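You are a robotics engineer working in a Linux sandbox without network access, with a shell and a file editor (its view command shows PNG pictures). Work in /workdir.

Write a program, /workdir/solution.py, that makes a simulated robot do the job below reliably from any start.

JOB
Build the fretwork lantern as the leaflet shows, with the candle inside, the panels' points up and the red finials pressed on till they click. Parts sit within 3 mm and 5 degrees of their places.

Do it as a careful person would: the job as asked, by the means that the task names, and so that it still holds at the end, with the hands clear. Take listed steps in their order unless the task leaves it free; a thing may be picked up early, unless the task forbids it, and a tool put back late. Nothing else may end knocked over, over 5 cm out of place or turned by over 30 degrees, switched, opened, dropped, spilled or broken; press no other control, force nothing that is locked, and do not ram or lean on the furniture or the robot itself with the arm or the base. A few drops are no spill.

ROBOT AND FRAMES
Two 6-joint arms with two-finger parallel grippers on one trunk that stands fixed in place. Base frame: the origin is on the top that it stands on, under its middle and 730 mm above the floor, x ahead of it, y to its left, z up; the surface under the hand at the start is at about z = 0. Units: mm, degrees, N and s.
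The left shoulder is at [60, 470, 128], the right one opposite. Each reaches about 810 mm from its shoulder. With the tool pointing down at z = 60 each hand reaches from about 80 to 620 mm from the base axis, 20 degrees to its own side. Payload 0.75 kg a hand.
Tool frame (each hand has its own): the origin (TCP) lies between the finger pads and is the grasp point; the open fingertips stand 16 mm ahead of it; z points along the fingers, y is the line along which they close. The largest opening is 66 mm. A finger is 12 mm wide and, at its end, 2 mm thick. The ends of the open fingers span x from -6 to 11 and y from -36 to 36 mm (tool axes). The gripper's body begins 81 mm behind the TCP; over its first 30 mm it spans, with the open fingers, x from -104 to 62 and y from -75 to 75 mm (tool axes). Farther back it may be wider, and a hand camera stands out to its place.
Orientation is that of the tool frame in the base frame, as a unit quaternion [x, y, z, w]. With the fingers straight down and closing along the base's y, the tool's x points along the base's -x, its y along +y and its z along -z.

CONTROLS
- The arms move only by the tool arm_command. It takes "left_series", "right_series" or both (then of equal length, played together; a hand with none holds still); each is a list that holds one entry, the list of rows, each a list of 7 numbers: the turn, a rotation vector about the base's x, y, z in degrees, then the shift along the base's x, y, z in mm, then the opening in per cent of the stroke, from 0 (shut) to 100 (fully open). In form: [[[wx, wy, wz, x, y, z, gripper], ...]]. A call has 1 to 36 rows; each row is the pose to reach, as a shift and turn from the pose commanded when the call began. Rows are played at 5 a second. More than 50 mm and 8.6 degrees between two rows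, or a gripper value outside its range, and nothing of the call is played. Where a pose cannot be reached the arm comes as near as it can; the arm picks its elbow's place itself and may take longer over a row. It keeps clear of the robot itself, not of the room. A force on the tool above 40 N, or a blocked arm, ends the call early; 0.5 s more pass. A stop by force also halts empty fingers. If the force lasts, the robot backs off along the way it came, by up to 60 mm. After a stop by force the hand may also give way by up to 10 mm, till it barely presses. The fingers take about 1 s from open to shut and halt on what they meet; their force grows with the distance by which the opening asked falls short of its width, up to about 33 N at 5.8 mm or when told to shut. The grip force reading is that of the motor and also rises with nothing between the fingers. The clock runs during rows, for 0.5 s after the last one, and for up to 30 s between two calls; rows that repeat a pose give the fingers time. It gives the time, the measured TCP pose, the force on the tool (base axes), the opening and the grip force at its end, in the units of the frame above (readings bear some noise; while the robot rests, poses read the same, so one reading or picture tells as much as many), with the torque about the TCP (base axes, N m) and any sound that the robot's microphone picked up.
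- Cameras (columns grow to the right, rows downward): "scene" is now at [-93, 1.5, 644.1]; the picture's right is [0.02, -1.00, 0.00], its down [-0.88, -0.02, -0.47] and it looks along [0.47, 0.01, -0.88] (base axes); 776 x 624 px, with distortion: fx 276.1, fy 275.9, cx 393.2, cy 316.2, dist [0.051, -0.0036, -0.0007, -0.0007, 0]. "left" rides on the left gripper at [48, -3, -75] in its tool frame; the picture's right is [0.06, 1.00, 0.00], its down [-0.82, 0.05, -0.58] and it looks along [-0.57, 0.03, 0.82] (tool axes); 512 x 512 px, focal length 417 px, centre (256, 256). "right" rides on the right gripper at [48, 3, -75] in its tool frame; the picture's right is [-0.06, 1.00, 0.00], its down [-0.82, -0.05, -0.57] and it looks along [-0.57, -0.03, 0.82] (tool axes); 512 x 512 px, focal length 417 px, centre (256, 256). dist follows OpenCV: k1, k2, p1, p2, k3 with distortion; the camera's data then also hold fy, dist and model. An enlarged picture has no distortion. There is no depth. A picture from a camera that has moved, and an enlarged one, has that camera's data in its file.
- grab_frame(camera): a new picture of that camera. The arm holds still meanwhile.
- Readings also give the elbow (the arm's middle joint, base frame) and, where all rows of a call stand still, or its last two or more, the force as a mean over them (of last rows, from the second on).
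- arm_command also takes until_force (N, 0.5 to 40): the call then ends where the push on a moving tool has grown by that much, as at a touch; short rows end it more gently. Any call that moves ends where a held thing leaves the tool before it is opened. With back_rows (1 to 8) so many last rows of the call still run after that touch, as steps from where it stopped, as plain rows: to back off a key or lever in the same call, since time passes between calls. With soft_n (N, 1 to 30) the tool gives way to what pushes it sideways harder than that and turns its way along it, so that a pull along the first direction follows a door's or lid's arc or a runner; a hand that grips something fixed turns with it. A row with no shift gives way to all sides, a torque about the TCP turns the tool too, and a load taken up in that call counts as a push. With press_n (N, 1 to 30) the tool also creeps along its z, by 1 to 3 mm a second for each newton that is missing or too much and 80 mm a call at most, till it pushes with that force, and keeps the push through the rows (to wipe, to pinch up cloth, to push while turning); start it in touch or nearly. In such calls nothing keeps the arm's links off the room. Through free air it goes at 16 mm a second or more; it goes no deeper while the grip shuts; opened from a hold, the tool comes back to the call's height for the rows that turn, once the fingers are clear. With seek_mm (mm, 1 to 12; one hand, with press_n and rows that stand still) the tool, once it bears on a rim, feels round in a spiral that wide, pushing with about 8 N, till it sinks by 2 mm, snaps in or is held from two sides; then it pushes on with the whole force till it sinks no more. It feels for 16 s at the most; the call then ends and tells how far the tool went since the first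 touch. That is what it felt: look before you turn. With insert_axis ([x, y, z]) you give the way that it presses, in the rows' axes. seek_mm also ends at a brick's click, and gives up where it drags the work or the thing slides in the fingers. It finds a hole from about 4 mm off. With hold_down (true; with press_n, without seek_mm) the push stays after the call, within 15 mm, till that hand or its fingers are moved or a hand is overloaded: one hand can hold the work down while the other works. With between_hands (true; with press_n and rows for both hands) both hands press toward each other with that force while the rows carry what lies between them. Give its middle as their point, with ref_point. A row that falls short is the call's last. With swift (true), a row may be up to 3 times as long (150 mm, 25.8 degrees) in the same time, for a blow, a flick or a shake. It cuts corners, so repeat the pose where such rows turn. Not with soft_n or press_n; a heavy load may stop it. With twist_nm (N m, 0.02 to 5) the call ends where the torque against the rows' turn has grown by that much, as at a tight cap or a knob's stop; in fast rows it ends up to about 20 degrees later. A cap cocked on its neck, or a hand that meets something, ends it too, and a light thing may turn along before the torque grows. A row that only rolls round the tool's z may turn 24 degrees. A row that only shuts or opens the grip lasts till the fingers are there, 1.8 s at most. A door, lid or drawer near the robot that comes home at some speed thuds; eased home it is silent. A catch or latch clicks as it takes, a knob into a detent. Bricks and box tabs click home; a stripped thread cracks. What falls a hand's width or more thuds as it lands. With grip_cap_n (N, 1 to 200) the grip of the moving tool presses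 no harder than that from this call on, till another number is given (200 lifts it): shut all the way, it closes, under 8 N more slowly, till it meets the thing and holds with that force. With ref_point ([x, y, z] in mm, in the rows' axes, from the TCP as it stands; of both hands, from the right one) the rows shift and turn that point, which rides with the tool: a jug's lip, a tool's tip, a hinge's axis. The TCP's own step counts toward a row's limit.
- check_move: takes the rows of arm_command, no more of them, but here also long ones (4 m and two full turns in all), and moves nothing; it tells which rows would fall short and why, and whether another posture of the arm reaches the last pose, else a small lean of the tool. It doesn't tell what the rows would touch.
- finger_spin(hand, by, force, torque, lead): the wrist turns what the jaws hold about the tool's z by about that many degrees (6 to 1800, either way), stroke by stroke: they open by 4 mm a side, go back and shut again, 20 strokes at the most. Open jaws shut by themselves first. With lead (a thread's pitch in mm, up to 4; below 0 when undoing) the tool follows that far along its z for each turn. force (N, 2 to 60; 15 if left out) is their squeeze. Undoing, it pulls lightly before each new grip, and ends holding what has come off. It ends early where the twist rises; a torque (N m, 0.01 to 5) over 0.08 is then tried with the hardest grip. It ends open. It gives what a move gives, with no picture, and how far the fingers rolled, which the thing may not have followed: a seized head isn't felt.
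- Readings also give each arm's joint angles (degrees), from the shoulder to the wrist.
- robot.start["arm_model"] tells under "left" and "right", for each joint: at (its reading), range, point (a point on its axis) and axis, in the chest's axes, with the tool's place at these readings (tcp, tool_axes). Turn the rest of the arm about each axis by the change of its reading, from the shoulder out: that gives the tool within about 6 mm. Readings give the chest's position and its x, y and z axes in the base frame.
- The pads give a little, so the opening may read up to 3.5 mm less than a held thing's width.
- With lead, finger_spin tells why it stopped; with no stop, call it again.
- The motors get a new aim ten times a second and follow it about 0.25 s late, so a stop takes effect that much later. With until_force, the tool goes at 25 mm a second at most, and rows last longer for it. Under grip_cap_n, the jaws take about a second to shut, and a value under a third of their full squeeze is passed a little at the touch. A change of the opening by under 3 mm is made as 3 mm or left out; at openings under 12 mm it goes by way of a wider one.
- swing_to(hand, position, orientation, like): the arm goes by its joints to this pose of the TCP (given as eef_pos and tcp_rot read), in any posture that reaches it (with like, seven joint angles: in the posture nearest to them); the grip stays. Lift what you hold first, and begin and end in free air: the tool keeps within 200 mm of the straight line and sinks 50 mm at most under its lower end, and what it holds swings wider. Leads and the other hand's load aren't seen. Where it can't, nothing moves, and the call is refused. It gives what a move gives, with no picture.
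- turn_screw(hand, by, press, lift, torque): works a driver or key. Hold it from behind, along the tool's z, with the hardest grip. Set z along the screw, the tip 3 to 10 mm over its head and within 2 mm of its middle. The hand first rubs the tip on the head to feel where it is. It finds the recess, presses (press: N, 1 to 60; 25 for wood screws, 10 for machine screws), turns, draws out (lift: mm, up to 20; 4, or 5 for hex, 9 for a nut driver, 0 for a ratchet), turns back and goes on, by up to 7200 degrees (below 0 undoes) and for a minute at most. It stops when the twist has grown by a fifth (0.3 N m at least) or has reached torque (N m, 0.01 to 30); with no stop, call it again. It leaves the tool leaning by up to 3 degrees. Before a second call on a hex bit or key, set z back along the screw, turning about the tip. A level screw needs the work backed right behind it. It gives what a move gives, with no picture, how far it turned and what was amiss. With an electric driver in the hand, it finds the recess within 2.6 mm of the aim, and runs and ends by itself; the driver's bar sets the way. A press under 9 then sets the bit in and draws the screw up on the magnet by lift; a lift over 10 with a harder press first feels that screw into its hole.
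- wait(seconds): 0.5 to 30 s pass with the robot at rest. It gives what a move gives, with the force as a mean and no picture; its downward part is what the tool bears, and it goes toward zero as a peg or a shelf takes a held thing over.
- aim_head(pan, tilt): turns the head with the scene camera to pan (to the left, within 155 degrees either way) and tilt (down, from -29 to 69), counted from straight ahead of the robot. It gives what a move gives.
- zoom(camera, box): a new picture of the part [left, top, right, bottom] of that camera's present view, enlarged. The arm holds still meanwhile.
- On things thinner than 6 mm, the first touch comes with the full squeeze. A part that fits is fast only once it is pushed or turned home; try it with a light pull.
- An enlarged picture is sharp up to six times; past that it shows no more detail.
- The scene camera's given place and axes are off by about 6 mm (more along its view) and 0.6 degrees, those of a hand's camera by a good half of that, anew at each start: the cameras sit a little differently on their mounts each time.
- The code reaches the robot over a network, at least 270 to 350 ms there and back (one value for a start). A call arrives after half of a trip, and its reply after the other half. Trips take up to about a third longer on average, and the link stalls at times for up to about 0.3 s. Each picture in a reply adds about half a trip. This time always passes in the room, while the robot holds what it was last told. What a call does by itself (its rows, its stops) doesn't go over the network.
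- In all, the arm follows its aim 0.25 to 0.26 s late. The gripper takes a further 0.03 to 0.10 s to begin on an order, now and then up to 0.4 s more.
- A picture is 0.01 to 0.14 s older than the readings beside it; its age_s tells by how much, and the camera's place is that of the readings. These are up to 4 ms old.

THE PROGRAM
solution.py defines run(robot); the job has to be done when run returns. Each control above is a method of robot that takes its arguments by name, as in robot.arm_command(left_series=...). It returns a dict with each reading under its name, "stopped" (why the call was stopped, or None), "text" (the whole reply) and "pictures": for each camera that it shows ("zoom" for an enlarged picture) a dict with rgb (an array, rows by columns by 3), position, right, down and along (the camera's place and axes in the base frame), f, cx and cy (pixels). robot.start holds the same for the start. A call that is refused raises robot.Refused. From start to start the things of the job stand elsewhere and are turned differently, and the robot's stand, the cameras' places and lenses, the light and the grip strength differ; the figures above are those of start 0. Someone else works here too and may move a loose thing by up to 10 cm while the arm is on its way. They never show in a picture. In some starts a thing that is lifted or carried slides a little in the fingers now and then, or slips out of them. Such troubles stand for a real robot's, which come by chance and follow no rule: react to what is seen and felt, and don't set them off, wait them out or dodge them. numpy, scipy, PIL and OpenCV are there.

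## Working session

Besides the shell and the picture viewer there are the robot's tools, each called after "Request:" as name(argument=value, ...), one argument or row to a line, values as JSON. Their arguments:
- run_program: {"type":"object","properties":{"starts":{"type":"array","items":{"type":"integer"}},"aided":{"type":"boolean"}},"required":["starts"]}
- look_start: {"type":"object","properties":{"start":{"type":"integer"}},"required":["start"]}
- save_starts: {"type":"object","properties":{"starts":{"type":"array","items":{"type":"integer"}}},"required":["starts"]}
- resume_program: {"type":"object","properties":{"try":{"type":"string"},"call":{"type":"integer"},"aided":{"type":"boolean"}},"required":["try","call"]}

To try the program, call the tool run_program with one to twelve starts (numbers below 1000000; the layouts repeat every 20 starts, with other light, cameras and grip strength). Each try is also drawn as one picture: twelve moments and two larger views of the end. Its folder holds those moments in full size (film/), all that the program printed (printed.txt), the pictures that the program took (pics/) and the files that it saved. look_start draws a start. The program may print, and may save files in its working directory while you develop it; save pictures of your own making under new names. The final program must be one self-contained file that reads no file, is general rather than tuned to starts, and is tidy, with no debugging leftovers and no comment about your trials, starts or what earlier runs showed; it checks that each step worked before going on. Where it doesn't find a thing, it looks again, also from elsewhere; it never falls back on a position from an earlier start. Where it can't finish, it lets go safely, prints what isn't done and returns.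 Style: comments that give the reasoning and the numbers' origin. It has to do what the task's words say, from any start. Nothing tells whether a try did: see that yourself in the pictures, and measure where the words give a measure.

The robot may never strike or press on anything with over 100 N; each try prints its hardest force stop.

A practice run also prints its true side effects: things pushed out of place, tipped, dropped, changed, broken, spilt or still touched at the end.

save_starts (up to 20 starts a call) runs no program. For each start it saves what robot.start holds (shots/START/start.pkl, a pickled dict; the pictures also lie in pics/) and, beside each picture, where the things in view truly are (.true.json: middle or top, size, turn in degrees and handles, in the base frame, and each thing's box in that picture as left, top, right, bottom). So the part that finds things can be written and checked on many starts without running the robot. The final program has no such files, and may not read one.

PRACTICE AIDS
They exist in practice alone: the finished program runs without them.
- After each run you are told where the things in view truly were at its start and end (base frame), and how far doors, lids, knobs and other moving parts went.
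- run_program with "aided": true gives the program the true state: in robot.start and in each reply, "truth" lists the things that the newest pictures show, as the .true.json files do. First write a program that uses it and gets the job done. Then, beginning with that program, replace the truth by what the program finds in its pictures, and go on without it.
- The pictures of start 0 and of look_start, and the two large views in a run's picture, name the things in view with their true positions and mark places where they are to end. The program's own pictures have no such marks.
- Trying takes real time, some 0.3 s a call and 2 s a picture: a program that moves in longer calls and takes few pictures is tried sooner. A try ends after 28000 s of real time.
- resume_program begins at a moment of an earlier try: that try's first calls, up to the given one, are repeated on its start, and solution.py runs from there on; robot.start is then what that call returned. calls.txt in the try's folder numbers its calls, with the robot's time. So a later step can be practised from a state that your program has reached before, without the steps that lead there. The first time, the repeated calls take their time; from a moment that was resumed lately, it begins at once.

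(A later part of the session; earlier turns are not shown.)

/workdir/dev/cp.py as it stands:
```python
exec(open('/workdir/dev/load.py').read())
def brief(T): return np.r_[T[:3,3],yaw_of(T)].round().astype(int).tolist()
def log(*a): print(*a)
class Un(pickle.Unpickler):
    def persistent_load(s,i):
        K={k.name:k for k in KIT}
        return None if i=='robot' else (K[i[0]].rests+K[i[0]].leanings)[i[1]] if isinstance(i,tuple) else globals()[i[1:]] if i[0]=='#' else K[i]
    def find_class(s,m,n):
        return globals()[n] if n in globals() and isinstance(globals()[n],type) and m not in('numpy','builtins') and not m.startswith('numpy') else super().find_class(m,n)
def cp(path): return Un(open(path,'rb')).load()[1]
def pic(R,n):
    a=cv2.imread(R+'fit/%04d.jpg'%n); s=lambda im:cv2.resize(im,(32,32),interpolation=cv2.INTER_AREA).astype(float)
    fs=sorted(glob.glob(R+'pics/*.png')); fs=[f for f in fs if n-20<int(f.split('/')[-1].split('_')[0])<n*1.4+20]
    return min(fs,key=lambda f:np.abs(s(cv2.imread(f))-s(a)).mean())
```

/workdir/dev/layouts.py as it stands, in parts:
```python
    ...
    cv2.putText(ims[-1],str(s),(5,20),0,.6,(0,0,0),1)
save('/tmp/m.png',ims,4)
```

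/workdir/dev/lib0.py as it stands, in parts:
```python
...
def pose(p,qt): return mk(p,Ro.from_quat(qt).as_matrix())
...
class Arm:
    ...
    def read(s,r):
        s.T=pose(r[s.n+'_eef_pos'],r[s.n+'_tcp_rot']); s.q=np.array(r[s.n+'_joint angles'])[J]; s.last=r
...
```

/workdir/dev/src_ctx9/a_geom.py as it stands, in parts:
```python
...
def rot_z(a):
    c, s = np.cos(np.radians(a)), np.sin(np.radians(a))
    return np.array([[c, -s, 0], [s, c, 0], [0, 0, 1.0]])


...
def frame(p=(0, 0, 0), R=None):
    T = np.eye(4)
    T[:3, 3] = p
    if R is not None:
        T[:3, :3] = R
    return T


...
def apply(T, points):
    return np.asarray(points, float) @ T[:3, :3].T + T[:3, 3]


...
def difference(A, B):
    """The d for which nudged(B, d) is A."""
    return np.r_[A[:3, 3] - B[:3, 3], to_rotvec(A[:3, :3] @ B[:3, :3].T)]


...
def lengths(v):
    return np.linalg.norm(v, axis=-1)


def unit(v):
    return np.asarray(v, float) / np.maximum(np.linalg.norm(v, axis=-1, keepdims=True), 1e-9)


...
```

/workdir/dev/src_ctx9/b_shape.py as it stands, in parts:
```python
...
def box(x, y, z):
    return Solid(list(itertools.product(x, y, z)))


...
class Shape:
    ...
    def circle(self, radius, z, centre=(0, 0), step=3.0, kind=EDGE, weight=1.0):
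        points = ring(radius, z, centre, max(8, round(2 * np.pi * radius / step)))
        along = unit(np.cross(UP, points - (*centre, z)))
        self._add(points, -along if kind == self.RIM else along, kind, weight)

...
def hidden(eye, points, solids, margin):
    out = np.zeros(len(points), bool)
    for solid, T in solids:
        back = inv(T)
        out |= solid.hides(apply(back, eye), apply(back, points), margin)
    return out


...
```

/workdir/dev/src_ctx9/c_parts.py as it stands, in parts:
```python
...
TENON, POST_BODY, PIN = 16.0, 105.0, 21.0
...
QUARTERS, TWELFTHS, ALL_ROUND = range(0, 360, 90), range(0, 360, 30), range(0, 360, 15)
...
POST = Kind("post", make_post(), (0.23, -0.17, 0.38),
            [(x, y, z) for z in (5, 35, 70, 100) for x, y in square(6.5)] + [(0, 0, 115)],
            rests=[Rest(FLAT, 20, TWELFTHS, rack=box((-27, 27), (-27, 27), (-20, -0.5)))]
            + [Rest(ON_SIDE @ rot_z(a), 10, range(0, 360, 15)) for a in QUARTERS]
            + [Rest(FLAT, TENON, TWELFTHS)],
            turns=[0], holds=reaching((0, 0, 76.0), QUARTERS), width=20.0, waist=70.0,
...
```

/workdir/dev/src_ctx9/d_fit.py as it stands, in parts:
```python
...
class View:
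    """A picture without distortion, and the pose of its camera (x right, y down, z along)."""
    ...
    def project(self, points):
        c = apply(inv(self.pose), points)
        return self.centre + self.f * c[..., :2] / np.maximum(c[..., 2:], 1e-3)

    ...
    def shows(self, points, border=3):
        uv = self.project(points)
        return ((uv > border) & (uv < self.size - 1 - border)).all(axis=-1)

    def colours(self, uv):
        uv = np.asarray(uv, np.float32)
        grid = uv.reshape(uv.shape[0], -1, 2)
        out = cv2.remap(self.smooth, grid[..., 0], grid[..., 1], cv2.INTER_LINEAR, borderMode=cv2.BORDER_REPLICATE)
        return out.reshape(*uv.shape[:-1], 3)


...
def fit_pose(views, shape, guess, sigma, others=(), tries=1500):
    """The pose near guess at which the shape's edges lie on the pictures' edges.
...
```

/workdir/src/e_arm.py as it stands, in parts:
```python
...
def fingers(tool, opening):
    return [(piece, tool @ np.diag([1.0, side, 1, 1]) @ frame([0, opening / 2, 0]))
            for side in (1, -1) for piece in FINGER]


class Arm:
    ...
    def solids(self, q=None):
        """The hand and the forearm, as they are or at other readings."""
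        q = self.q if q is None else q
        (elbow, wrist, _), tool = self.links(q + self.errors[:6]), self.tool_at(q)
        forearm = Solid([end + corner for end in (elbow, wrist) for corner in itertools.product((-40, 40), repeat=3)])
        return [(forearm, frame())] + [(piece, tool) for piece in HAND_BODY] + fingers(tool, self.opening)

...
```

```bash
cd /workdir; cat src/c_parts.py; cat src/d_fit.py; sed -n 252,266p src/j_job.py; cat /tmp/ds.py
```

```text
# ----------------------------------------------------------------------------
# The kit's parts, measured in close-up pictures. Each part's origin is the middle of the
# face that it stands on; a post's is the middle of its shoulder, above the tenon.
# ----------------------------------------------------------------------------
PITCH = 46.0            # from the lantern's axis to a post's, along each side
FOOT_TOP = 22.0
RECESS_RADIUS, RECESS_DEPTH = 23.45, 4.8
TENON, POST_BODY, PIN = 16.0, 105.0, 21.0
PANEL_HALF, PANEL_HEIGHT = 40.5, 104.0
ROOF_THICK, ROOF_HOLE = 10.0, 26.4
FINIAL_HEIGHT = 24.0
CORNERS = square(PITCH)


def make_foot():
    s = Shape()
    s.outline(square(63.55), FOOT_TOP - 0.45, step=6, weight=0.5)
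    s.outline(square(63.7), 0.45, step=8, weight=0.3)
    for corner in CORNERS:
        s.outline(square(6.05, corner)[::-1], FOOT_TOP, step=2, kind=Shape.RIM)
    s.circle(RECESS_RADIUS, FOOT_TOP, step=4, weight=0.7)
    s.add_solid(box((-63.5, 63.5), (-63.5, 63.5), (0.5, FOOT_TOP - 0.5)))
    return s


def make_post():
    """The grooves, 5 mm wide and deep, are in the faces towards -x and -y."""
    s = Shape()
    h, w, floor = 9.88, 2.5, -5.0       # the rounded corners show 0.1 mm inside the 20 mm square
    section = [(h, h), (-h, h), (-h, w), (floor, w), (floor, -w), (-h, -w), (-h, -h),
               (-w, -h), (-w, floor), (w, floor), (w, -h), (h, -h)]
    for z in (0.2, POST_BODY - 0.2):
        s.outline(section, z, step=1.5)
    for x, y in section:
        if max(abs(x), abs(y)) == h:
            s.line((x, y, 0), (x, y, POST_BODY), step=5)
    s.outline(square(6), -TENON, step=2)
    for x, y in square(6):
        s.line((x, y, -TENON), (x, y, 0))
    s.lathe([(3.5, POST_BODY - 1), (3.5, POST_BODY + PIN - 2), (2.0, POST_BODY + PIN)], creases=[2], step=1.5)
    for x, y in (((floor, h), (floor, h)), ((-h, h), (w, h)), ((w, h), (-h, h)), ((-h, -w), (-h, -w))):
        s.add_solid(box(x, y, (0.2, POST_BODY - 0.2)))
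    s.add_solid(box((-6, 6), (-6, 6), (-TENON, 0.2)))
    return s


def make_panel():
    s = Shape()
    rim = [(PANEL_HALF * i, 2 * j) for i, j in square(1)]
    for z in (0, PANEL_HEIGHT):
        for a, b in zip(rim, rim[1:] + rim[:1]):        # seen from above, only the short edges tell where it ends
            s.line((*a, z), (*b, z), step=3 if a[1] == b[1] else 0.5)
    for x, y in rim:
        s.line((x, y, 0), (x, y, PANEL_HEIGHT), step=4)
    s.add_solid(box((-PANEL_HALF, PANEL_HALF), (-2, 2), (0, PANEL_HEIGHT)))
    return s


def make_roof():
    s = Shape()
    s.outline(square(61.65), ROOF_THICK - 0.45, step=6, weight=0.5)
    s.outline(square(61.65), 0.45, step=8, weight=0.3)
    for corner in CORNERS:
        s.circle(4.05, ROOF_THICK, corner, step=1.5, kind=Shape.RIM)
    s.circle(ROOF_HOLE, ROOF_THICK, step=4)
    s.add_solid(box((-61.6, 61.6), (-61.6, 61.6), (0.5, ROOF_THICK - 0.5)))
    return s


def make_cup():
    s = Shape()
    s.lathe([(22.0, 0), (22.85, 1), (22.85, 14)], creases=[0, 2])
    s.circle(20.8, 14, step=2)
    return s


def make_candle():
    s = Shape()
    s.lathe([(17.4, 0), (18.85, 2), (18.85, 34.2), (16.5, 38)], creases=[0, 3])
    return s


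def make_finial():
    """Its glossy underside mirrors what it stands on."""
    s = Shape()
    s.lathe([(8.7, 0), (8.7, 3), (10.5, 4.7), (11, 6.8), (11, 16.3), (9.6, 20.8), (5.3, FINIAL_HEIGHT)],
            creases=[0], step=1.0, faint=(4.7, 6.8))
    return s


def make_cowl():
    s = Shape()
    s.lathe([(24.7, 0), (25.8, 2), (25.8, 7)], creases=[0], step=3)
    s.lathe([(30.95, 7), (30.95, 9), (24.3, 15.7), (16.9, 19.3), (7.5, 22)], creases=[1], step=3)
    s.lathe([(7.5, 20), (7.5, 36), (4, 39)], creases=[1, 2], step=1.5)
    return s


class Rest:
    """A way for a part to stand or lie: its pose, the yaws worth trying, how far off its height and its tilt may be,
    and the piece of rack round it, if any."""

    def __init__(self, R, z, yaws, height=0.8, tilt=1.0, rack=None):
        self.pose, self.yaws, self.rack = frame([0, 0, z], R), list(yaws), rack
        turn = 0.5 * (self.yaws[1] - self.yaws[0]) if len(self.yaws) > 1 else 0.1
        self.sigma = [4.0, 4.0, height, tilt, tilt, turn]


class Kind:
    """What is known of one sort of part.

    tone is its colour against the table's: the logarithms of red to green, of blue to green, and of red.
    core are points spread through its body. rests begin with the one that the kit is laid out in.
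    turns are the turns about its axis that leave it the same.
    holds are the ways to take it, and it is width wide between the fingers; waist is the height at which
    it can be pinched from any side.
    seats are its places in the foot's frame. Its tips come to them first, entry before it is home,
    and the fingers let go of it proud above them.
    """

    def __init__(self, name, shape, tone, core, rests, turns, holds, width, seats, entry,
                 tips=((0, 0, 0),), proud=0.0, waist=None):
        self.name, self.shape, self.tone, self.core = name, shape, np.float32(tone), np.array(core)
        self.rests, self.turns, self.holds, self.width, self.waist = rests, list(turns), holds, width, waist
        self.seats, self.entry, self.tips, self.proud = seats, entry, np.array(tips, float), proud
        self.count, self.round = len(seats), len(self.turns) > 4
        self.opening = width + 14.0         # the fingers pass 7 mm from it on either side
        self.cloud = np.vstack([solid.surface(7.0) for solid, _ in shape.solids])
        self.radius = lengths(self.cloud[:, :2]).max()
        self.standing = next((rest for rest in rests if np.allclose(rest.pose, frame())), None)
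        # A part that has fallen may also lean on something.
        if self.round:
            self.leanings = [Rest(T[:3, :3], T[2, 3] + 2, range(0, 360, 45), 4.0, 12.0)
                             for T in map(self.tipped, range(30, 180, 30))]
        else:
            self.leanings = [Rest(rest.pose[:3, :3], rest.pose[2, 3] + 8, rest.yaws, 8.0, 8.0)
                             for rest in rests if not rest.rack]

    def tipped(self, tilt):
        """The part's pose on the table, tipped over by so many degrees."""
        return frame(-(self.cloud @ rot_y(tilt)[2]).min() * UP, rot_y(tilt))

    def rights_itself(self, tilt):
        """Whether the part falls back on its base when it is let go of at this tilt, with 3 mm to spare."""
        points, middle = self.cloud @ rot_y(tilt).T, rot_y(tilt) @ self.core.mean(axis=0)
        return tilt == 0 or points[points[:, 2].argmin(), 0] > middle[0] + 3


FLAT, ON_SIDE, ON_HEAD = np.eye(3), rot_y(90), rot_y(180)
QUARTERS, TWELFTHS, ALL_ROUND = range(0, 360, 90), range(0, 360, 30), range(0, 360, 15)
LEANS = (0, 10, -10, 20, -20, 30, -30, 38, -38, 45, -45, 51, 56)    # beyond these the hand meets the table
EAVES = FOOT_TOP + POST_BODY
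PLATE = np.vstack([ring(34, 0, n=8), [(*c, 0) for c in square(55) + [(56, 0), (0, 56), (-56, 0), (0, -56)]]])


def four(*place):
    return [frame(R=rot_z(a)) @ frame(place) for a in QUARTERS]


def reaching(point, bearings=(0,), leans=LEANS, price=0.0):
    """Holds in which the fingertips reach to a point of the part, with the hand's camera at these bearings.
    They reach as far down as they can, since a part may slide in the fingers."""
    return [(point, bearing, lean, price + (lean / 22) ** 2) for lean in leans for bearing in bearings]


# The foot and the roof are wider than the fingers open, so they are pinched between their edge and their hole.
FOOT = Kind("foot", make_foot(), (0.46, -0.28, 0.3), PLATE + 20 * UP,
            rests=[Rest(FLAT, 0, range(0, 90, 10), height=2.5)], turns=QUARTERS,
            holds=reaching((0, (64 + RECESS_RADIUS) / 2, FOOT_TOP - 4.0), (0, 180), LEANS[:7]),
            width=64 - RECESS_RADIUS, seats=[frame()], entry=0.0)
CUP = Kind("cup", make_cup(), (0.42, -0.76, 0.1), np.vstack([ring(17, 7, n=8), ring(7, 4, n=4)]),
           rests=[Rest(FLAT, 0, [0]), Rest(ON_SIDE, 23, TWELFTHS), Rest(ON_HEAD, 14, [0])], turns=ALL_ROUND,
           holds=reaching((0, 0, 6.0)), width=46.0, waist=7.0,
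           seats=[frame([0, 0, FOOT_TOP - RECESS_DEPTH])], entry=RECESS_DEPTH, proud=1.5)
CANDLE = Kind("candle", make_candle(), (0.58, -0.6, 0.6), np.vstack([ring(13, z, n=6) for z in (6, 32)]),
              rests=[Rest(FLAT, 0, [0]), Rest(ON_SIDE, 19, TWELFTHS), Rest(ON_HEAD, 39, [0], 2.0, 4.0)],
              turns=ALL_ROUND, holds=reaching((0, 0, 17.0)), width=38.0, waist=19.0,
              seats=[frame([0, 0, FOOT_TOP - RECESS_DEPTH + 3])], entry=11.0)
POST = Kind("post", make_post(), (0.23, -0.17, 0.38),
            [(x, y, z) for z in (5, 35, 70, 100) for x, y in square(6.5)] + [(0, 0, 115)],
            rests=[Rest(FLAT, 20, TWELFTHS, rack=box((-27, 27), (-27, 27), (-20, -0.5)))]
            + [Rest(ON_SIDE @ rot_z(a), 10, range(0, 360, 15)) for a in QUARTERS]
            + [Rest(FLAT, TENON, TWELFTHS)],
            turns=[0], holds=reaching((0, 0, 76.0), QUARTERS), width=20.0, waist=70.0,
            seats=four(PITCH, PITCH, FOOT_TOP), entry=TENON, tips=[(0, 0, -TENON)])
# A panel stands in its rack with the point of its fretwork up. Its holds are those that fit between two posts.
PANEL = Kind("panel", make_panel(), (0.4, -0.29, -0.4), [(x, 0, z) for x in (-35, 0, 35) for z in (25, 50, 75, 99)],
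             rests=[Rest(FLAT, 4, range(0, 180, 12), 1.5, 2.0, rack=box((-51, 51), (-28, 28), (-4, 16))),
                    Rest(rot_x(90), 2, range(0, 360, 12))], turns=(0, 180),
             holds=reaching((-15, 0, 72.0), leans=(0, -10, -20)) + reaching((-15, 0, 60.0), leans=[-10], price=0.1)
             + reaching((-15, 0, 82.0), leans=(-20, -30, -38), price=0.5)
             + reaching((-4, 0, 72.0), leans=[10], price=0.5),
             width=4.0, seats=four(0, PITCH, FOOT_TOP), entry=POST_BODY, tips=[(-PANEL_HALF, 0, 0), (PANEL_HALF, 0, 0)])
ROOF = Kind("roof", make_roof(), (0.46, -0.28, 0.3), PLATE + 8 * UP,
            rests=[Rest(FLAT, 12, range(0, 90, 10), 3.0, 2.0, rack=box((-50, 50), (-50, 50), (-12, -7))),
                   Rest(FLAT, 0, range(0, 90, 10), 4.0, 4.0)], turns=QUARTERS,
            holds=[hold for z, price in ((-3.0, 0), (1.5, 2))
                   for hold in reaching((0, (62 + ROOF_HOLE) / 2, z), (0, 180), LEANS[:7], price)],
            width=62 - ROOF_HOLE, seats=[frame([0, 0, EAVES])], entry=PIN, tips=[(*c, 0) for c in CORNERS])
FINIAL = Kind("finial", make_finial(), (1.2, 0.17, 0.35), np.vstack([ring(6, z, n=4) for z in (6, 17)]),
              rests=[Rest(FLAT, 0, [0]), Rest(ON_SIDE, 11, TWELFTHS), Rest(ON_HEAD, 24, [0])], turns=ALL_ROUND,
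              holds=reaching((0, 0, 2.5)), width=22.0, waist=11.0,
              seats=four(PITCH, PITCH, EAVES + ROOF_THICK), entry=PIN - ROOF_THICK, proud=1.8)
COWL = Kind("cowl", make_cowl(), (0.35, -0.62, 0.1), np.vstack([ring(24, 10, n=8), ring(13, 17, n=4), [(0, 0, 30)]]),
            rests=[Rest(FLAT, 0, [0]), Rest(rot_y(131), 29.5, TWELFTHS, 1.5, 3.0)],      # upset, on knob and rim
            turns=ALL_ROUND, holds=reaching((0, 0, 22.0)), width=15.0, waist=32.0,
            seats=[frame([0, 0, EAVES + ROOF_THICK - 7])], entry=7.0)
KIT = (FOOT, CUP, CANDLE, POST, PANEL, ROOF, FINIAL, COWL)      # in the leaflet's order

# ----------------------------------------------------------------------------
# Pictures, and fitting a shape's edges to them.
# ----------------------------------------------------------------------------
class View:
    """A picture without distortion, and the pose of its camera (x right, y down, z along)."""

    def __init__(self, picture):
        self.rgb = picture["rgb"]
        self.smooth = cv2.GaussianBlur(self.rgb.astype(np.float32), (0, 0), 0.7)
        axes = np.c_[picture["right"], picture["down"], picture["along"]]
        self.pose = frame(picture["position"], Rotation.from_matrix(axes).as_matrix())
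        self.f = picture["f"]
        # The given centre counts from the picture's corner, array indices from the first pixel's middle.
        self.centre = np.array([picture["cx"], picture["cy"]]) - 0.5
        self.size = np.array(self.rgb.shape[1::-1])
        self.tool = frame()     # the pose of the hand that the camera rides on
        self.screens = []       # the parts of the robot that are in the picture

    def correct(self, C):
        """Moves the camera, and the robot with it."""
        self.pose, self.tool = C @ self.pose, C @ self.tool
        self.screens = [(solid, C @ T) for solid, T in self.screens]

    @property
    def eye(self):
        return self.pose[:3, 3]

    def project(self, points):
        c = apply(inv(self.pose), points)
        return self.centre + self.f * c[..., :2] / np.maximum(c[..., 2:], 1e-3)

    def ray(self, pixel):
        xy = (np.asarray(pixel, float) - self.centre) / self.f
        return np.concatenate([xy, np.ones_like(xy[..., :1])], axis=-1) @ self.pose[:3, :3].T

    def on_level(self, pixel, z):
        d = self.ray(pixel)
        return self.eye + d * (z - self.eye[2]) / np.minimum(d[..., 2:], -1e-3)

    def shows(self, points, border=3):
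        uv = self.project(points)
        return ((uv > border) & (uv < self.size - 1 - border)).all(axis=-1)

    def colours(self, uv):
        uv = np.asarray(uv, np.float32)
        grid = uv.reshape(uv.shape[0], -1, 2)
        out = cv2.remap(self.smooth, grid[..., 0], grid[..., 1], cv2.INTER_LINEAR, borderMode=cv2.BORDER_REPLICATE)
        return out.reshape(*uv.shape[:-1], 3)


def enlarged(robot, camera, view, point, times):
    """A new picture of what a camera with this view has round a point, enlarged so many times."""
    half = view.size / times / 2
    middle = np.clip(view.project(point), half, view.size - half)
    return View(robot.zoom(camera=camera, box=np.r_[middle - half, middle + half].tolist())["pictures"]["zoom"])


def warmth(rgb):
    """Every part of the kit is redder than it is blue; the table, the leaflet and the robot are not."""
    return (rgb[..., 0] - rgb[..., 2]) / (rgb[..., 0] + rgb[..., 2] + 12.0)


class Matches:
    """For each visible edge sample of a shape: the likeliest picture edges along its normal."""
    PEAKS = 4

    def __init__(self, view, shape, T, others, spread):
        rows = shape.seen_from(apply(inv(T), view.eye))
        points = apply(T, rows[:, :3])
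        along = view.project(points + 0.01 * rows[:, 3:6] @ T[:3, :3].T) - view.project(points)
        depth = (points - view.eye) @ view.pose[:3, 2]
        keep = view.shows(points) & (depth > 10)
        keep &= np.linalg.norm(along, axis=1) * depth / (0.01 * view.f) > 0.08     # not seen end-on
        keep[keep] = ~(hidden(view.eye, points[keep], shape.placed(T), -0.12)
                       | hidden(view.eye, points[keep], others, 0.4)
                       | hidden(view.eye, points[keep], view.screens, 0.0))
        self.rows, self.points, depth = rows[keep], points[keep], depth[keep]
        self.count = len(self.rows)
        if not self.count:
            return
        along = unit(along[keep])
        self.normal = np.c_[-along[:, 1], along[:, 0]]      # to the edge's right, away from the material
        self.uv = view.project(self.points)
        self.scale = view.f / depth                         # pixels per mm
        slant = ((self.uv - view.centre) / view.f * self.normal).sum(axis=1)
        pull = np.c_[self.normal, -slant] @ view.pose[:3, :3].T * self.scale[:, None]
        self.jacobian = np.c_[pull, np.radians(np.cross(self.points - T[:3, 3], pull))]
        self.doubt = np.sqrt(((self.jacobian @ spread) ** 2).sum(axis=1))
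        self._find_peaks(view, along, int(np.clip(2.5 * np.percentile(self.doubt, 90) + 4, 5, 90)))

    def _find_peaks(self, view, along, reach):
        steps = np.arange(-reach - 2, reach + 3, dtype=float)
        line = self.uv[:, None] + steps[None, :, None] * self.normal[:, None]
        profile = sum(view.colours(line + k * along[:, None]) for k in (-1.5, 0, 1.5)) / 3
        change = (profile[:, 2:] - profile[:, :-2]) / 2
        steep = np.linalg.norm(change, axis=2)
        before, here, after = steep[:, :-2], steep[:, 1:-1], steep[:, 2:]
        inner, outer = profile[:, :-4], profile[:, 4:]
        # Contrast is taken relative to the brightness; 4 % a pixel is about what wood grain gives.
        contrast = here / (np.linalg.norm(profile[:, 2:-2], axis=2) + 40)
        strength = contrast ** 2 / (contrast ** 2 + 0.035 ** 2)
        strength *= (here > before) & (here >= after)
        strength *= np.maximum(warmth(inner), warmth(outer)) > 0.07
        strength *= (self.rows[:, 6, None] != Shape.RIM) | (outer.sum(axis=2) < inner.sum(axis=2))
        inside = ((line[:, 2:-2] > 1) & (line[:, 2:-2] < view.size - 2)).all(axis=2)
        strength *= inside
        offset = steps[2:-2] + 0.5 * (before - after) / np.minimum(before - 2 * here + after, -1e-6) * (strength > 0)
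        near = np.exp(-0.5 * (offset / (2 * self.doubt[:, None] + 3)) ** 2)
        best = np.argsort(-strength * near, axis=1)[:, :self.PEAKS]
        self.offset = np.take_along_axis(offset, best, axis=1)
        self.strength = np.take_along_axis(strength, best, axis=1)


class Fit:
    """A fitted pose, its covariance, and the share of the visible edges that were found in the picture."""

    def __init__(self, pose, covariance, support, count):
        self.pose, self.covariance, self.support, self.count = pose, covariance, support, count

    @property
    def sigma(self):
        return np.sqrt(np.diag(self.covariance))

    @property
    def merit(self):
        """For choosing among fits: edges found count for it, and edges missed count double against it."""
        return self.count * (3 * self.support - 2)


def fit_pose(views, shape, guess, sigma, others=(), tries=1500):
    """The pose near guess at which the shape's edges lie on the pictures' edges.

    sigma says how far off the guess may be: six standard deviations (shift, turn) or a covariance.
    Many poses drawn from that spread are scored first, since a part's edges run close beside
    one another and a plain descent would settle on the wrong one.
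    """
    prior = np.diag(np.square(sigma, dtype=float)) if np.ndim(sigma) == 1 else np.array(sigma)
    stiffness, root = np.linalg.inv(prior), np.linalg.cholesky(prior)
    rng = np.random.default_rng(0)
    T, result = guess, Fit(guess, prior, 0.0, 0)
    for share, draws in ((1.0, tries), (0.35, tries // 3), (0.08, 0), (0.02, 0)):
        found = [m for m in (Matches(v, shape, T, others, share * root) for v in views) if m.count]
        if sum(m.count for m in found) < 6:
            return Fit(guess, prior, 0.0, 0)
        J, offset, strength, doubt, scale, rows = (
            np.concatenate([getattr(m, k) for m in found])
            for k in ("jacobian", "offset", "strength", "doubt", "scale", "rows"))
        weight = rows[:, 7]
        sharp = np.hypot(0.55, 0.1 * scale)         # pixels: blur, and 0.1 mm for the model
        moved = difference(T, guess)

        def agreement(d, width):
            miss = offset - (d @ J.T)[..., None]
            return strength * np.exp(-0.5 * (miss / width[:, None]) ** 2)

        def score(d, width):
            far = np.einsum("...i,ij,...j", d + moved, stiffness, d + moved)
            return agreement(d, width).max(axis=-1) @ weight - 0.004 * weight.sum() * far

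        def descend(d, widths):
            for width in widths:
                agree = agreement(d, width)
                total = agree.sum(axis=1)
                target = (agree * offset).sum(axis=1) / (total + 1e-9)
                # Neighbouring samples share their errors, so about three count as one.
                w = weight * total / (total + 0.3) / width ** 2 / 3
                H = J.T @ (J * w[:, None]) + stiffness
                d = np.linalg.solve(H, J.T @ (w * target) - stiffness @ moved)
            return d, H

        starts = np.zeros((1, 6))
        if draws:
            drawn = (rng.standard_normal((draws, 6)) @ (share * root).T).astype(np.float32)
            marks = np.concatenate([score(part, np.hypot(sharp, 0.25 * doubt))
                                    for part in np.array_split(drawn, 1 + draws // 200)])
            starts = np.vstack([starts, drawn[np.argsort(-marks)[:10]]])
        widths = [np.hypot(sharp, k * doubt) for k in (0.25, 0.25, 0.15, 0.1, 0.05, 0, 0, 0)]
        d, H = max((descend(d, widths) for d in starts), key=lambda r: score(r[0], sharp))
        T = nudged(T, d)
        hits = (np.abs(offset - (J @ d)[:, None]) < 2 * sharp[:, None]) & (strength > 0.25)
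        result = Fit(T, np.linalg.inv(H), float(hits.any(axis=1) @ weight / weight.sum()), len(weight))
    return result

        sigma = [0.7, 0.7, 0.5, 0.1, 0.1, 0.15]
        fits = [fit_pose([view], lantern, self.foot.pose, sigma, others, tries=400) for view in views]
        found = [(view, fit) for view, fit in zip(views, fits) if fit.support > 0.55 and fit.count > 20]
        if not found:
            raise Trouble("the lantern isn't where it was")
        if self.lookout: log('      reg', *['%.2f/%d %s' % (f.support, f.count, difference(f.pose, self.foot.pose)[:3]) for f in fits])  # dev
        for view, fit in found:
            view.correct(self.foot.pose @ inv(fit.pose))
        return views

    def mouth(self, views, kind, place):
        """A part's pose as it first touches its place, allowing for how the parts that guide it stand just now."""
        T, guides = shifted(place, kind.entry * UP), self.guides(kind, place)
        if guides:
            points = np.array([[*(g.place if g.kind is POST else T)[:2, 3], T[2, 3]] for g in guides])
exec(open('/workdir/dev/cp.py').read())
import json,re
data=[]
TRUE={336:0,282:90,228:-90,174:0}
for R in sorted(glob.glob('/workdir/runs/03[578]_*/')+glob.glob('/workdir/runs/04[125]_*/')):
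    if not os.path.exists(R+'cp_install2.pkl') or not os.path.exists(R+'fit'): continue
    try: j=cp(R+'cp_install2.pkl')
    except Exception as e: print(R,'old',repr(e)[:60]); continue
    L=open(R+'log.txt').read().split('\n'); posts=sorted(j.loose(POST),key=lambda t:-t.pose[1,3])
    if len(posts)!=4: continue
    fs=sorted(glob.glob(R+'pics/*_left.png')); small={}
    for i,l in enumerate(L):
        m=re.search(r'post direct left .* lean -?\d+ (\[.*?\])',l)
        if not m or ' seen ' not in L[i+1]: continue
        P=eval(m[1]); n=int(L[i+1].split()[0])
        k=int(np.argmin([np.hypot(*(t.pose[:2,3]-P[:2])) for t in posts]))
        if np.hypot(*(posts[k].pose[:2,3]-P[:2]))>5 or not os.path.exists(R+'fit/%04d.jpg'%n): continue
        s=lambda im:cv2.resize(im,(32,32),interpolation=cv2.INTER_AREA).astype(float)
        a=s(cv2.imread(R+'fit/%04d.jpg'%n))
        c=[f for f in fs if n-5<int(f.split('/')[-1].split('_')[0])<n+90]
        f=min(c,key=lambda f:np.abs(s(cv2.imread(f))-a).mean())
        p=json.load(open(f[:-3]+'json')); p['rgb']=cv2.imread(f)[...,::-1].copy()
        arm=j.arms[0]; v=View(p); q=arm.backward(v.pose@inv(arm.mount)); v.pose=arm.camera_at(q); v.tool=arm.tool_at(q); v.screens=fingers(v.tool,34.)
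        T=frame(posts[k].pose[:3,3],rot_z((0,90,-90,0)[k]))
        fit=fit_pose([v],POST.shape,T,[3,3,.8,1,1,3],j.racks,2500)
        data.append((R.split('/')[-2],n,v,fit.pose,fit.support))
print(len(data))
pickle.dump([(a,n,dict(rgb=v.rgb,pose=v.pose,tool=v.tool,f=v.f),T,s) for a,n,v,T,s in data],open('/workdir/dev/posts.pkl','wb'))
print(sorted(round(d[4],2) for d in data)[:10])
```

```bash
cd /workdir; cat src/a_geom.py src/b_shape.py
```

```text
"""Builds the fretwork lantern in the leaflet's order: cup, candle, posts, panels, roof, finials, cowl.

The parts have about half a millimetre of play, and the arms are ten times less true than that. So:
- Every part is found by fitting the edges of its model to the pictures.
- The foot serves as the target with which both arms and the head's camera are calibrated.
- Each part is looked at before it is gripped, in the fingers, as it touches its place, and after it is let go of.
- A step that fails raises Trouble. The robot then looks where everything is, and tries the step again.
"""
import itertools

import cv2
import numpy as np
from scipy.sparse.csgraph import dijkstra
from scipy.spatial import ConvexHull
from scipy.spatial.transform import Rotation

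# ----------------------------------------------------------------------------
# Geometry. Poses are 4x4 matrices; lengths are mm and angles degrees.
# ----------------------------------------------------------------------------
UP = np.array([0.0, 0.0, 1.0])


def rot_x(a):
    c, s = np.cos(np.radians(a)), np.sin(np.radians(a))
    return np.array([[1.0, 0, 0], [0, c, -s], [0, s, c]])


def rot_y(a):
    c, s = np.cos(np.radians(a)), np.sin(np.radians(a))
    return np.array([[c, 0, s], [0, 1.0, 0], [-s, 0, c]])


def rot_z(a):
    c, s = np.cos(np.radians(a)), np.sin(np.radians(a))
    return np.array([[c, -s, 0], [s, c, 0], [0, 0, 1.0]])


def from_rotvec(v):
    return cv2.Rodrigues(np.radians(np.asarray(v, float)))[0]


def to_rotvec(R):
    return Rotation.from_matrix(R).as_rotvec(degrees=True)


def frame(p=(0, 0, 0), R=None):
    T = np.eye(4)
    T[:3, 3] = p
    if R is not None:
        T[:3, :3] = R
    return T


def inv(T):
    return frame(-T[:3, :3].T @ T[:3, 3], T[:3, :3].T)


def apply(T, points):
    return np.asarray(points, float) @ T[:3, :3].T + T[:3, 3]


def shifted(T, d):
    T = np.array(T)
    T[..., :3, 3] += d
    return T


def nudged(T, d):
    """T shifted by d[:3] and turned about its own origin by the rotation vector d[3:]."""
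    return frame(T[:3, 3] + d[:3], from_rotvec(d[3:]) @ T[:3, :3])


def difference(A, B):
    """The d for which nudged(B, d) is A."""
    return np.r_[A[:3, 3] - B[:3, 3], to_rotvec(A[:3, :3] @ B[:3, :3].T)]


def spread_about(pivot, T, sigma):
    """The covariance of the pose T, if it may shift along and turn about the axes of pivot by sigma."""
    J = np.eye(6)
    J[:3, 3:] = np.radians(np.cross(np.eye(3), T[:3, 3] - pivot[:3, 3])).T
    root = J @ np.kron(np.eye(2), pivot[:3, :3]) * sigma
    return root @ root.T


def norm(v):
    return float(np.linalg.norm(v))


def lengths(v):
    return np.linalg.norm(v, axis=-1)


def unit(v):
    return np.asarray(v, float) / np.maximum(np.linalg.norm(v, axis=-1, keepdims=True), 1e-9)


def wrap(a, period=360.0):
    return (a + period / 2) % period - period / 2


def yaw_of(T):
    return float(np.degrees(np.arctan2(T[1, 0] - T[0, 1], T[0, 0] + T[1, 1])))


def tilt_of(T):
    return float(np.degrees(np.arccos(np.clip(T[2, 2], -1, 1))))


def upright(T):
    """T with its tilt taken out."""
    return frame(T[:3, 3], rot_z(yaw_of(T)))


def apart(A, B):
    """How far two poses are from each other over the table."""
    return norm(A[:2, 3] - B[:2, 3])


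def pointing(yaw, lean=0.0, roll=0.0):
    """Tool axes with the fingers down and the hand's camera looking towards the bearing yaw;
    with lean the fingers point ahead along that bearing."""
    return rot_z(yaw) @ rot_y(-lean) @ rot_x(roll) @ np.diag([-1.0, 1.0, -1.0])


# ----------------------------------------------------------------------------
# Shapes: the edges that a camera can see of a part, and the solids that hide things.
# ----------------------------------------------------------------------------
class Solid:
    """A convex body, given by its corners."""

    def __init__(self, corners):
        self.corners = np.asarray(corners, float)
        hull = ConvexHull(self.corners)
        self.planes = hull.equations[np.unique(hull.equations.round(4), axis=0, return_index=True)[1]]
        self.triangles = self.corners[hull.simplices]

    def surface(self, step):
        """Points all over the body's faces, about step apart, and its corners."""
        points = []
        for a, b, c in self.triangles:
            n = int(np.ceil(1.5 * lengths([a - b, b - c, c - a]).max() / step))
            points += [a + (i * (b - a) + j * (c - a)) / n for i in range(n + 1) for j in range(n + 1 - i)]
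        points = np.array(points)
        return np.vstack([self.corners, points[np.unique(np.round(points / step), axis=0, return_index=True)[1]]])

    def hides(self, eye, points, margin):
        """Which points lie behind the body, grown by margin, as seen from eye."""
        start = self.planes[:, :3] @ eye + self.planes[:, 3] - margin
        slope = (points - eye) @ self.planes[:, :3].T
        slope[np.abs(slope) < 1e-9] = 1e-9
        t = -start / slope
        enter = np.where(slope < 0, t, 0).max(axis=1)
        leave = np.where(slope > 0, t, 1).min(axis=1)
        return (enter < leave) & (enter < 1)

    def distance(self, points):
        """A lower bound on each point's distance from the body; below zero inside."""
        return (points @ self.planes[:, :3].T + self.planes[:, 3]).max(axis=1)


def box(x, y, z):
    return Solid(list(itertools.product(x, y, z)))


def ring(radius, z, centre=(0, 0), n=12):
    a = np.arange(n) * 2 * np.pi / n
    return np.c_[centre[0] + radius * np.cos(a), centre[1] + radius * np.sin(a), np.full(n, float(z))]


class Shape:
    """Points along a part's edges, each with the edge's direction and its kind.

    An edge has the material on its left, seen from outside the part. Kind RIM says that the
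    other side is a hole, which is the darker side; kind EDGE says nothing about the sides.
    """
    EDGE, RIM = 0, 1

    def __init__(self):
        self.samples = np.zeros((0, 8))     # point, direction, kind, weight
        self.turned = []                    # round bodies, whose edges depend on the point of view
        self.solids = []                    # (solid, pose)

    def _add(self, points, directions, kind, weight):
        extra = np.tile([kind, weight], (len(points), 1))
        self.samples = np.vstack([self.samples, np.c_[points, directions, extra]])

    def line(self, a, b, step=3.0, kind=EDGE, weight=1.0):
        a, b = np.array(a, float), np.array(b, float)
        n = max(1, round(norm(b - a) / step))
        t = (np.arange(n)[:, None] + 1.0) / (n + 1.0)
        self._add(a + t * (b - a), np.tile(unit(b - a), (n, 1)), kind, weight)

    def outline(self, corners, z, **how):
        for a, b in zip(corners, corners[1:] + corners[:1]):
            self.line((*a, z), (*b, z), **how)

    def circle(self, radius, z, centre=(0, 0), step=3.0, kind=EDGE, weight=1.0):
        points = ring(radius, z, centre, max(8, round(2 * np.pi * radius / step)))
        along = unit(np.cross(UP, points - (*centre, z)))
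        self._add(points, -along if kind == self.RIM else along, kind, weight)

    def lathe(self, profile, creases=(), step=2.0, faint=()):
        """A convex body of revolution about z through the (radius, z) pairs of profile, from the bottom up.
        It shows its outline, and an edge all round at the pairs whose numbers are in creases.
        Its outline counts for little at the heights in faint."""
        self.turned.append((np.array(profile, float), creases, step, faint, np.eye(4)))
        self.add_solid(Solid(np.vstack([ring(r, z, n=16) for r, z in profile])))

    def add_solid(self, solid):
        self.solids.append((solid, np.eye(4)))

    def joined(self, other, T):
        """This shape together with another one at the pose T in it."""
        both = Shape()
        moved = other.samples.copy()
        moved[:, :3] = apply(T, moved[:, :3])
        moved[:, 3:6] = moved[:, 3:6] @ T[:3, :3].T
        both.samples = np.vstack([self.samples, moved])
        both.turned = self.turned + [(*rest, T @ P) for *rest, P in other.turned]
        both.solids = self.solids + [(s, T @ P) for s, P in other.solids]
        return both

    def placed(self, T):
        return [(s, T @ P) for s, P in self.solids]

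    def seen_from(self, eye):
        """The samples, with the outlines that the round surfaces show from eye (in the part's frame)."""
        rows = [self.samples]
        for profile, creases, step, faint, P in self.turned:
            points, directions = outline_of(profile, creases, step, apply(inv(P), eye))
            weights = np.where(np.isin(points[:, 2], faint), 0.2, 1.0)
            rows.append(np.c_[apply(P, points), directions @ P[:3, :3].T, np.full(len(points), self.EDGE), weights])
        return np.vstack(rows)


def outline_of(profile, creases, step, eye):
    """Points and directions along the edges that a body of revolution shows from eye."""
    normals = np.vstack([[0, -1], unit(np.diff(profile, axis=0))[:, ::-1] * (1, -1), [0, 1]])
    bearing, far = np.arctan2(eye[1], eye[0]), max(np.hypot(eye[0], eye[1]), 1e-6)
    points, directions = [], []
    for k, (r, z) in enumerate(profile):
        # A circle of the profile is an outline where one face beside it turns to the eye and the other away.
        circle = ring(r, z, n=max(8, round(2 * np.pi * r / step)))
        out = unit(circle * (1, 1, 0))
        below, above = (n_r * (out @ eye - r) + n_z * (eye[2] - z) > 0 for n_r, n_z in normals[k:k + 2])
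        shown = (below | above) if k in creases else (below != above)
        points.append(circle[shown])
        directions.append(np.cross(UP, out[shown]))
        # So are the two lines of the cone above it where its normal is square to the line of sight.
        n_r, n_z = normals[k + 1]
        c = (n_r * r + n_z * (z - eye[2])) / (n_r * far) if abs(n_r) > 1e-6 else 2.0
        if abs(c) < 0.98:
            n = max(1, round(norm(profile[k + 1] - profile[k]) / step))
            t = (np.arange(n)[:, None] + 0.5) / n
            for a in (bearing - np.arccos(c), bearing + np.arccos(c)):
                low, high = (np.array([p * np.cos(a), p * np.sin(a), h]) for p, h in profile[k:k + 2])
                points.append(low + t * (high - low))
                directions.append(np.tile(unit(high - low), (n, 1)))
    return np.vstack(points), np.vstack(directions)


def hidden(eye, points, solids, margin):
    out = np.zeros(len(points), bool)
    for solid, T in solids:
        back = inv(T)
        out |= solid.hides(apply(back, eye), apply(back, points), margin)
    return out


def square(half, centre=(0, 0)):
    return [(centre[0] + half * i, centre[1] + half * j) for i, j in ((1, 1), (-1, 1), (-1, -1), (1, -1))]
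```

```bash
cd /workdir; cat > /tmp/pq.py <<'EOF'
exec(open('/workdir/dev/cp.py').read())
D=pickle.load(open('/workdir/dev/posts.pkl','rb'))
def mk(d):
    v=View(dict(rgb=d['rgb'],right=d['pose'][:3,0],down=d['pose'][:3,1],along=d['pose'][:3,2],position=d['pose'][:3,3],f=d['f'],cx=256,cy=256))
    v.tool=d['tool']; v.screens=fingers(v.tool,34.)
    return v
EOF
cat > /tmp/t1.py <<'EOF'
exec(open('/tmp/pq.py').read())
idx=[i for i,d in enumerate(D) if 'start90' in d[0]]+list(range(3,153,19))
tiles=[]
for i in idx[:12]:
    a,n,d,T,s=D[i]; v=mk(d)
    c=v.project(apply(T,[0,0,80])).astype(int)
    im=cv2.copyMakeBorder(v.rgb,100,100,100,100,0)[c[1]:c[1]+200,c[0]+20:c[0]+180]
    im=cv2.resize(im,None,fx=2,fy=2,interpolation=cv2.INTER_CUBIC)
    for k,q in enumerate(QUARTERS):
        u=(v.project(apply(T@frame(R=rot_z(q)),[-7.5,0,POST_BODY]))-c+[80,100])*2+0.5
        cv2.circle(im,tuple(int(x) for x in u),2,(255,0,0) if k<2 else (0,0,255),-1)
    cv2.putText(im,'%d %s %d'%(i,a[4:],n),(2,14),0,0.5,(0,0,0),1)
    tiles.append(im)
cv2.imwrite('/tmp/m.png',np.vstack([np.hstack(tiles[k:k+4]) for k in (0,4,8)])[...,::-1])
EOF
python3 /tmp/t1.py
```

```text
(no output)
```

View /tmp/m.png

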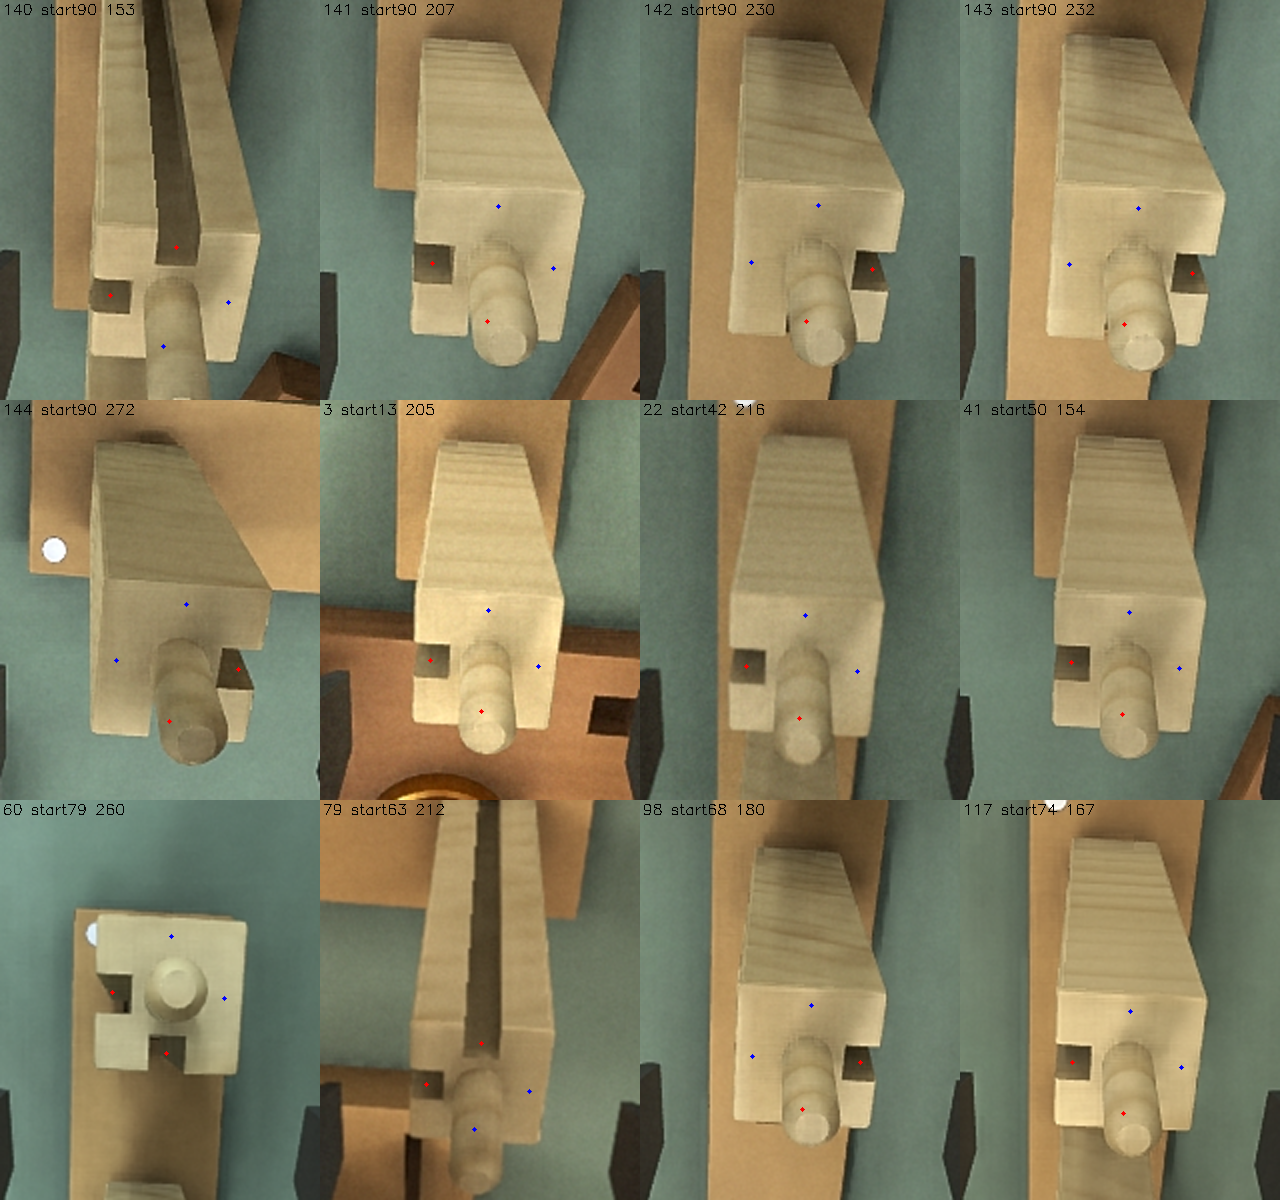

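```bash
cd /workdir; cat > /tmp/t2.py <<'EOF'
exec(open('/tmp/pq.py').read())
UNGROOVED=box((-9.8,9.8),(-9.8,9.8),(0.2,POST_BODY-0.2))
def contrasts(view,T,others):
    marks=np.array([[(x,y,z) for y in (0,-6,6)] for x,z in [(-6.3,POST_BODY),(-7.5,POST_BODY),(-8.7,POST_BODY)]+[(-10,z) for z in (30,50,70,90)]])
    screens=[(UNGROOVED,T),*others,*view.screens]
    out=[]
    for a in QUARTERS:
        P=apply(T@frame(R=rot_z(a)),marks)
        flat=P.reshape(-1,3)
        pin=hidden(view.eye,flat,[(POST.shape.solids[0][0],T)],0.8)
        ok=(view.shows(flat)&~pin&~hidden(view.eye,flat,screens,0.0)).reshape(-1,3).all(axis=1)
        face=(T[:3,:3]@rot_z(a))@np.array([[0,0,1]]*3+[[-1,0,0]]*4).T
        ok&=(unit(view.eye-P[:,0])*face.T).sum(axis=1)>0.25
        c=view.colours(view.project(P))
        k=np.minimum(lengths(c[:,0]-c[:,1]),lengths(c[:,0]-c[:,2]))/lengths(c[:,1:].mean(axis=1))
        out.append(np.median(k[ok]) if ok.any() else np.nan)
    return out
if __name__=='__main__':
  G=[];F=[];nv=[]
  for i,(a,n,d,T,s) in enumerate(D):
    v=mk(d)
    fits=[fit_pose([v],POST.shape,T@frame(R=rot_z(q)),[3,3,.8,1,1,3],[],700) for q in QUARTERS]
    for j,f in enumerate(fits):
        c=np.roll(contrasts(v,f.pose,[]),j)
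        G+=list(c[:2]);F+=list(c[2:]);nv.append(np.isfinite(c).sum())
        if np.nanmin(c[:2])<0.2 or np.nanmax(c[2:])>0.1: print(i,a,n,j,c.round(2),round(f.support,2),difference(f.pose@frame(R=rot_z(-90*j)),T).round(1))
  print(np.nanpercentile(G,[0,1,5,50,100]),np.nanpercentile(F,[0,50,95,99,100]),np.bincount(nv))
EOF
time python3 /tmp/t2.py 2>&1 | tail -40
```

```text
1 037_start13 155 0 [0.6  0.36  nan 0.15] 0.94 [-0.1 -0.  -0.1 -0.   0.1  0.1]
1 037_start13 155 1 [0.6  0.36  nan 0.15] 0.93 [ 0.6 -0.   0.1 -0.  -0.3  0.2]
1 037_start13 155 2 [0.6  0.36  nan 0.15] 0.86 [ 0.5 -0.1  0.  -0.  -0.3  0. ]
1 037_start13 155 3 [0.6  0.36  nan 0.15] 0.89 [-0.1 -0.  -0.2 -0.   0.1 -0. ]
21 037_start42 193 0 [0.54 0.46  nan 0.13] 0.89 [-0.   0.   0.2  0.  -0.   0. ]
21 037_start42 193 1 [0.54 0.46  nan 0.13] 0.85 [-0.   0.   0.1  0.  -0.   0.1]
21 037_start42 193 2 [0.54 0.46  nan 0.13] 0.78 [ 0.   0.  -0.   0.  -0.  -0.1]
21 037_start42 193 3 [0.54 0.46  nan 0.13] 0.82 [ 0.  -0.   0.  -0.  -0.  -0.1]
29 037_start44 169 0 [0.57 0.49  nan 0.11] 0.9 [-0.3 -0.  -0.1 -0.   0.2  0. ]
29 037_start44 169 1 [0.57 0.49  nan 0.11] 0.84 [-0.2  0.  -0.2  0.   0.2  0. ]
29 037_start44 169 2 [0.57 0.49  nan 0.11] 0.76 [-0.2  0.  -0.2  0.   0.1 -0.1]
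29 037_start44 169 3 [0.57 0.49  nan 0.11] 0.84 [-0.3 -0.  -0.2 -0.   0.2 -0.1]
43 037_start50 201 0 [0.58 0.38  nan 0.15] 0.92 [-0.3 -0.   0.3 -0.   0.1  0. ]
43 037_start50 201 1 [0.58 0.38  nan 0.15] 0.88 [ 0.2 -0.   0.3 -0.  -0.2  0. ]
43 037_start50 201 2 [0.58 0.38  nan 0.15] 0.81 [ 0.2 -0.   0.2 -0.  -0.2 -0.1]
43 037_start50 201 3 [0.58 0.38  nan 0.15] 0.86 [-0.3 -0.   0.1 -0.   0.1  0. ]
59 041_start71 256 0 [0.56 0.39  nan 0.11] 0.9 [-0.4 -0.1 -0.  -0.   0.2  0.1]
59 041_start71 256 1 [0.56 0.39  nan 0.11] 0.88 [ 0.2 -0.   0.1 -0.  -0.1  0.3]
59 041_start71 256 2 [0.56 0.39  nan 0.11] 0.83 [ 0.2 -0.1  0.  -0.  -0.1  0.2]
59 041_start71 256 3 [0.56 0.39  nan 0.11] 0.86 [-0.1 -0.  -0.  -0.   0.  -0.1]
99 042_start68 201 0 [0.19 0.46 0.03 0.05] 0.91 [0.  0.  0.2 0.  0.  0. ]
99 042_start68 201 1 [0.19 0.46 0.03 0.05] 0.8 [-0.1 -0.   0.2 -0.   0.   0.1]
99 042_start68 201 2 [0.19 0.47 0.03 0.05] 0.64 [-0.1  0.1  0.2  0.1  0.  -0. ]
99 042_start68 201 3 [0.19 0.47 0.03 0.05] 0.77 [0.  0.3 0.1 0.1 0.  0. ]
114 045_start73 206 0 [0.57 0.38  nan 0.14] 0.9 [-0.2  0.  -0.1  0.   0.1  0.1]
114 045_start73 206 1 [0.57 0.38  nan 0.14] 0.83 [-0.1 -0.  -0.1 -0.   0.1  0.2]
114 045_start73 206 2 [0.57 0.38  nan 0.14] 0.78 [-0.1 -0.  -0.2 -0.   0.1  0.1]
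114 045_start73 206 3 [0.57 0.38  nan 0.14] 0.86 [-0.2  0.  -0.2 -0.   0.1  0.1]
121 045_start76 199 0 [0.54 0.46  nan 0.12] 0.89 [-0.1  0.   0.1  0.   0.   0. ]
121 045_start76 199 1 [0.54 0.46  nan 0.12] 0.83 [-0.   0.   0.1  0.  -0.   0. ]
121 045_start76 199 2 [0.54 0.47  nan 0.12] 0.74 [-0.   0.   0.1 -0.  -0.  -0.1]
121 045_start76 199 3 [0.54 0.46  nan 0.12] 0.83 [-0.1 -0.   0.1 -0.   0.  -0. ]
144 045_start90 272 0 [ nan 0.17 0.01 0.02] 0.91 [ 0.   0.   0.2 -0.   0.  -0. ]
144 045_start90 272 1 [ nan 0.17 0.01 0.02] 0.69 [ 0.  -0.   0.2 -0.   0.  -0. ]
144 045_start90 272 2 [ nan 0.18 0.01 0.02] 0.58 [ 0.1  0.1  0.2  0.1 -0.   0. ]
144 045_start90 272 3 [ nan 0.18 0.01 0.02] 0.75 [0.  0.2 0.2 0.1 0.  0.1]
[0.17 0.2  0.42 0.53 0.74] [0.   0.02 0.06 0.14 0.15] [  0   0   0 588  24]
real	0m22.371s
user	0m22.329s
sys	0m0.130s
```

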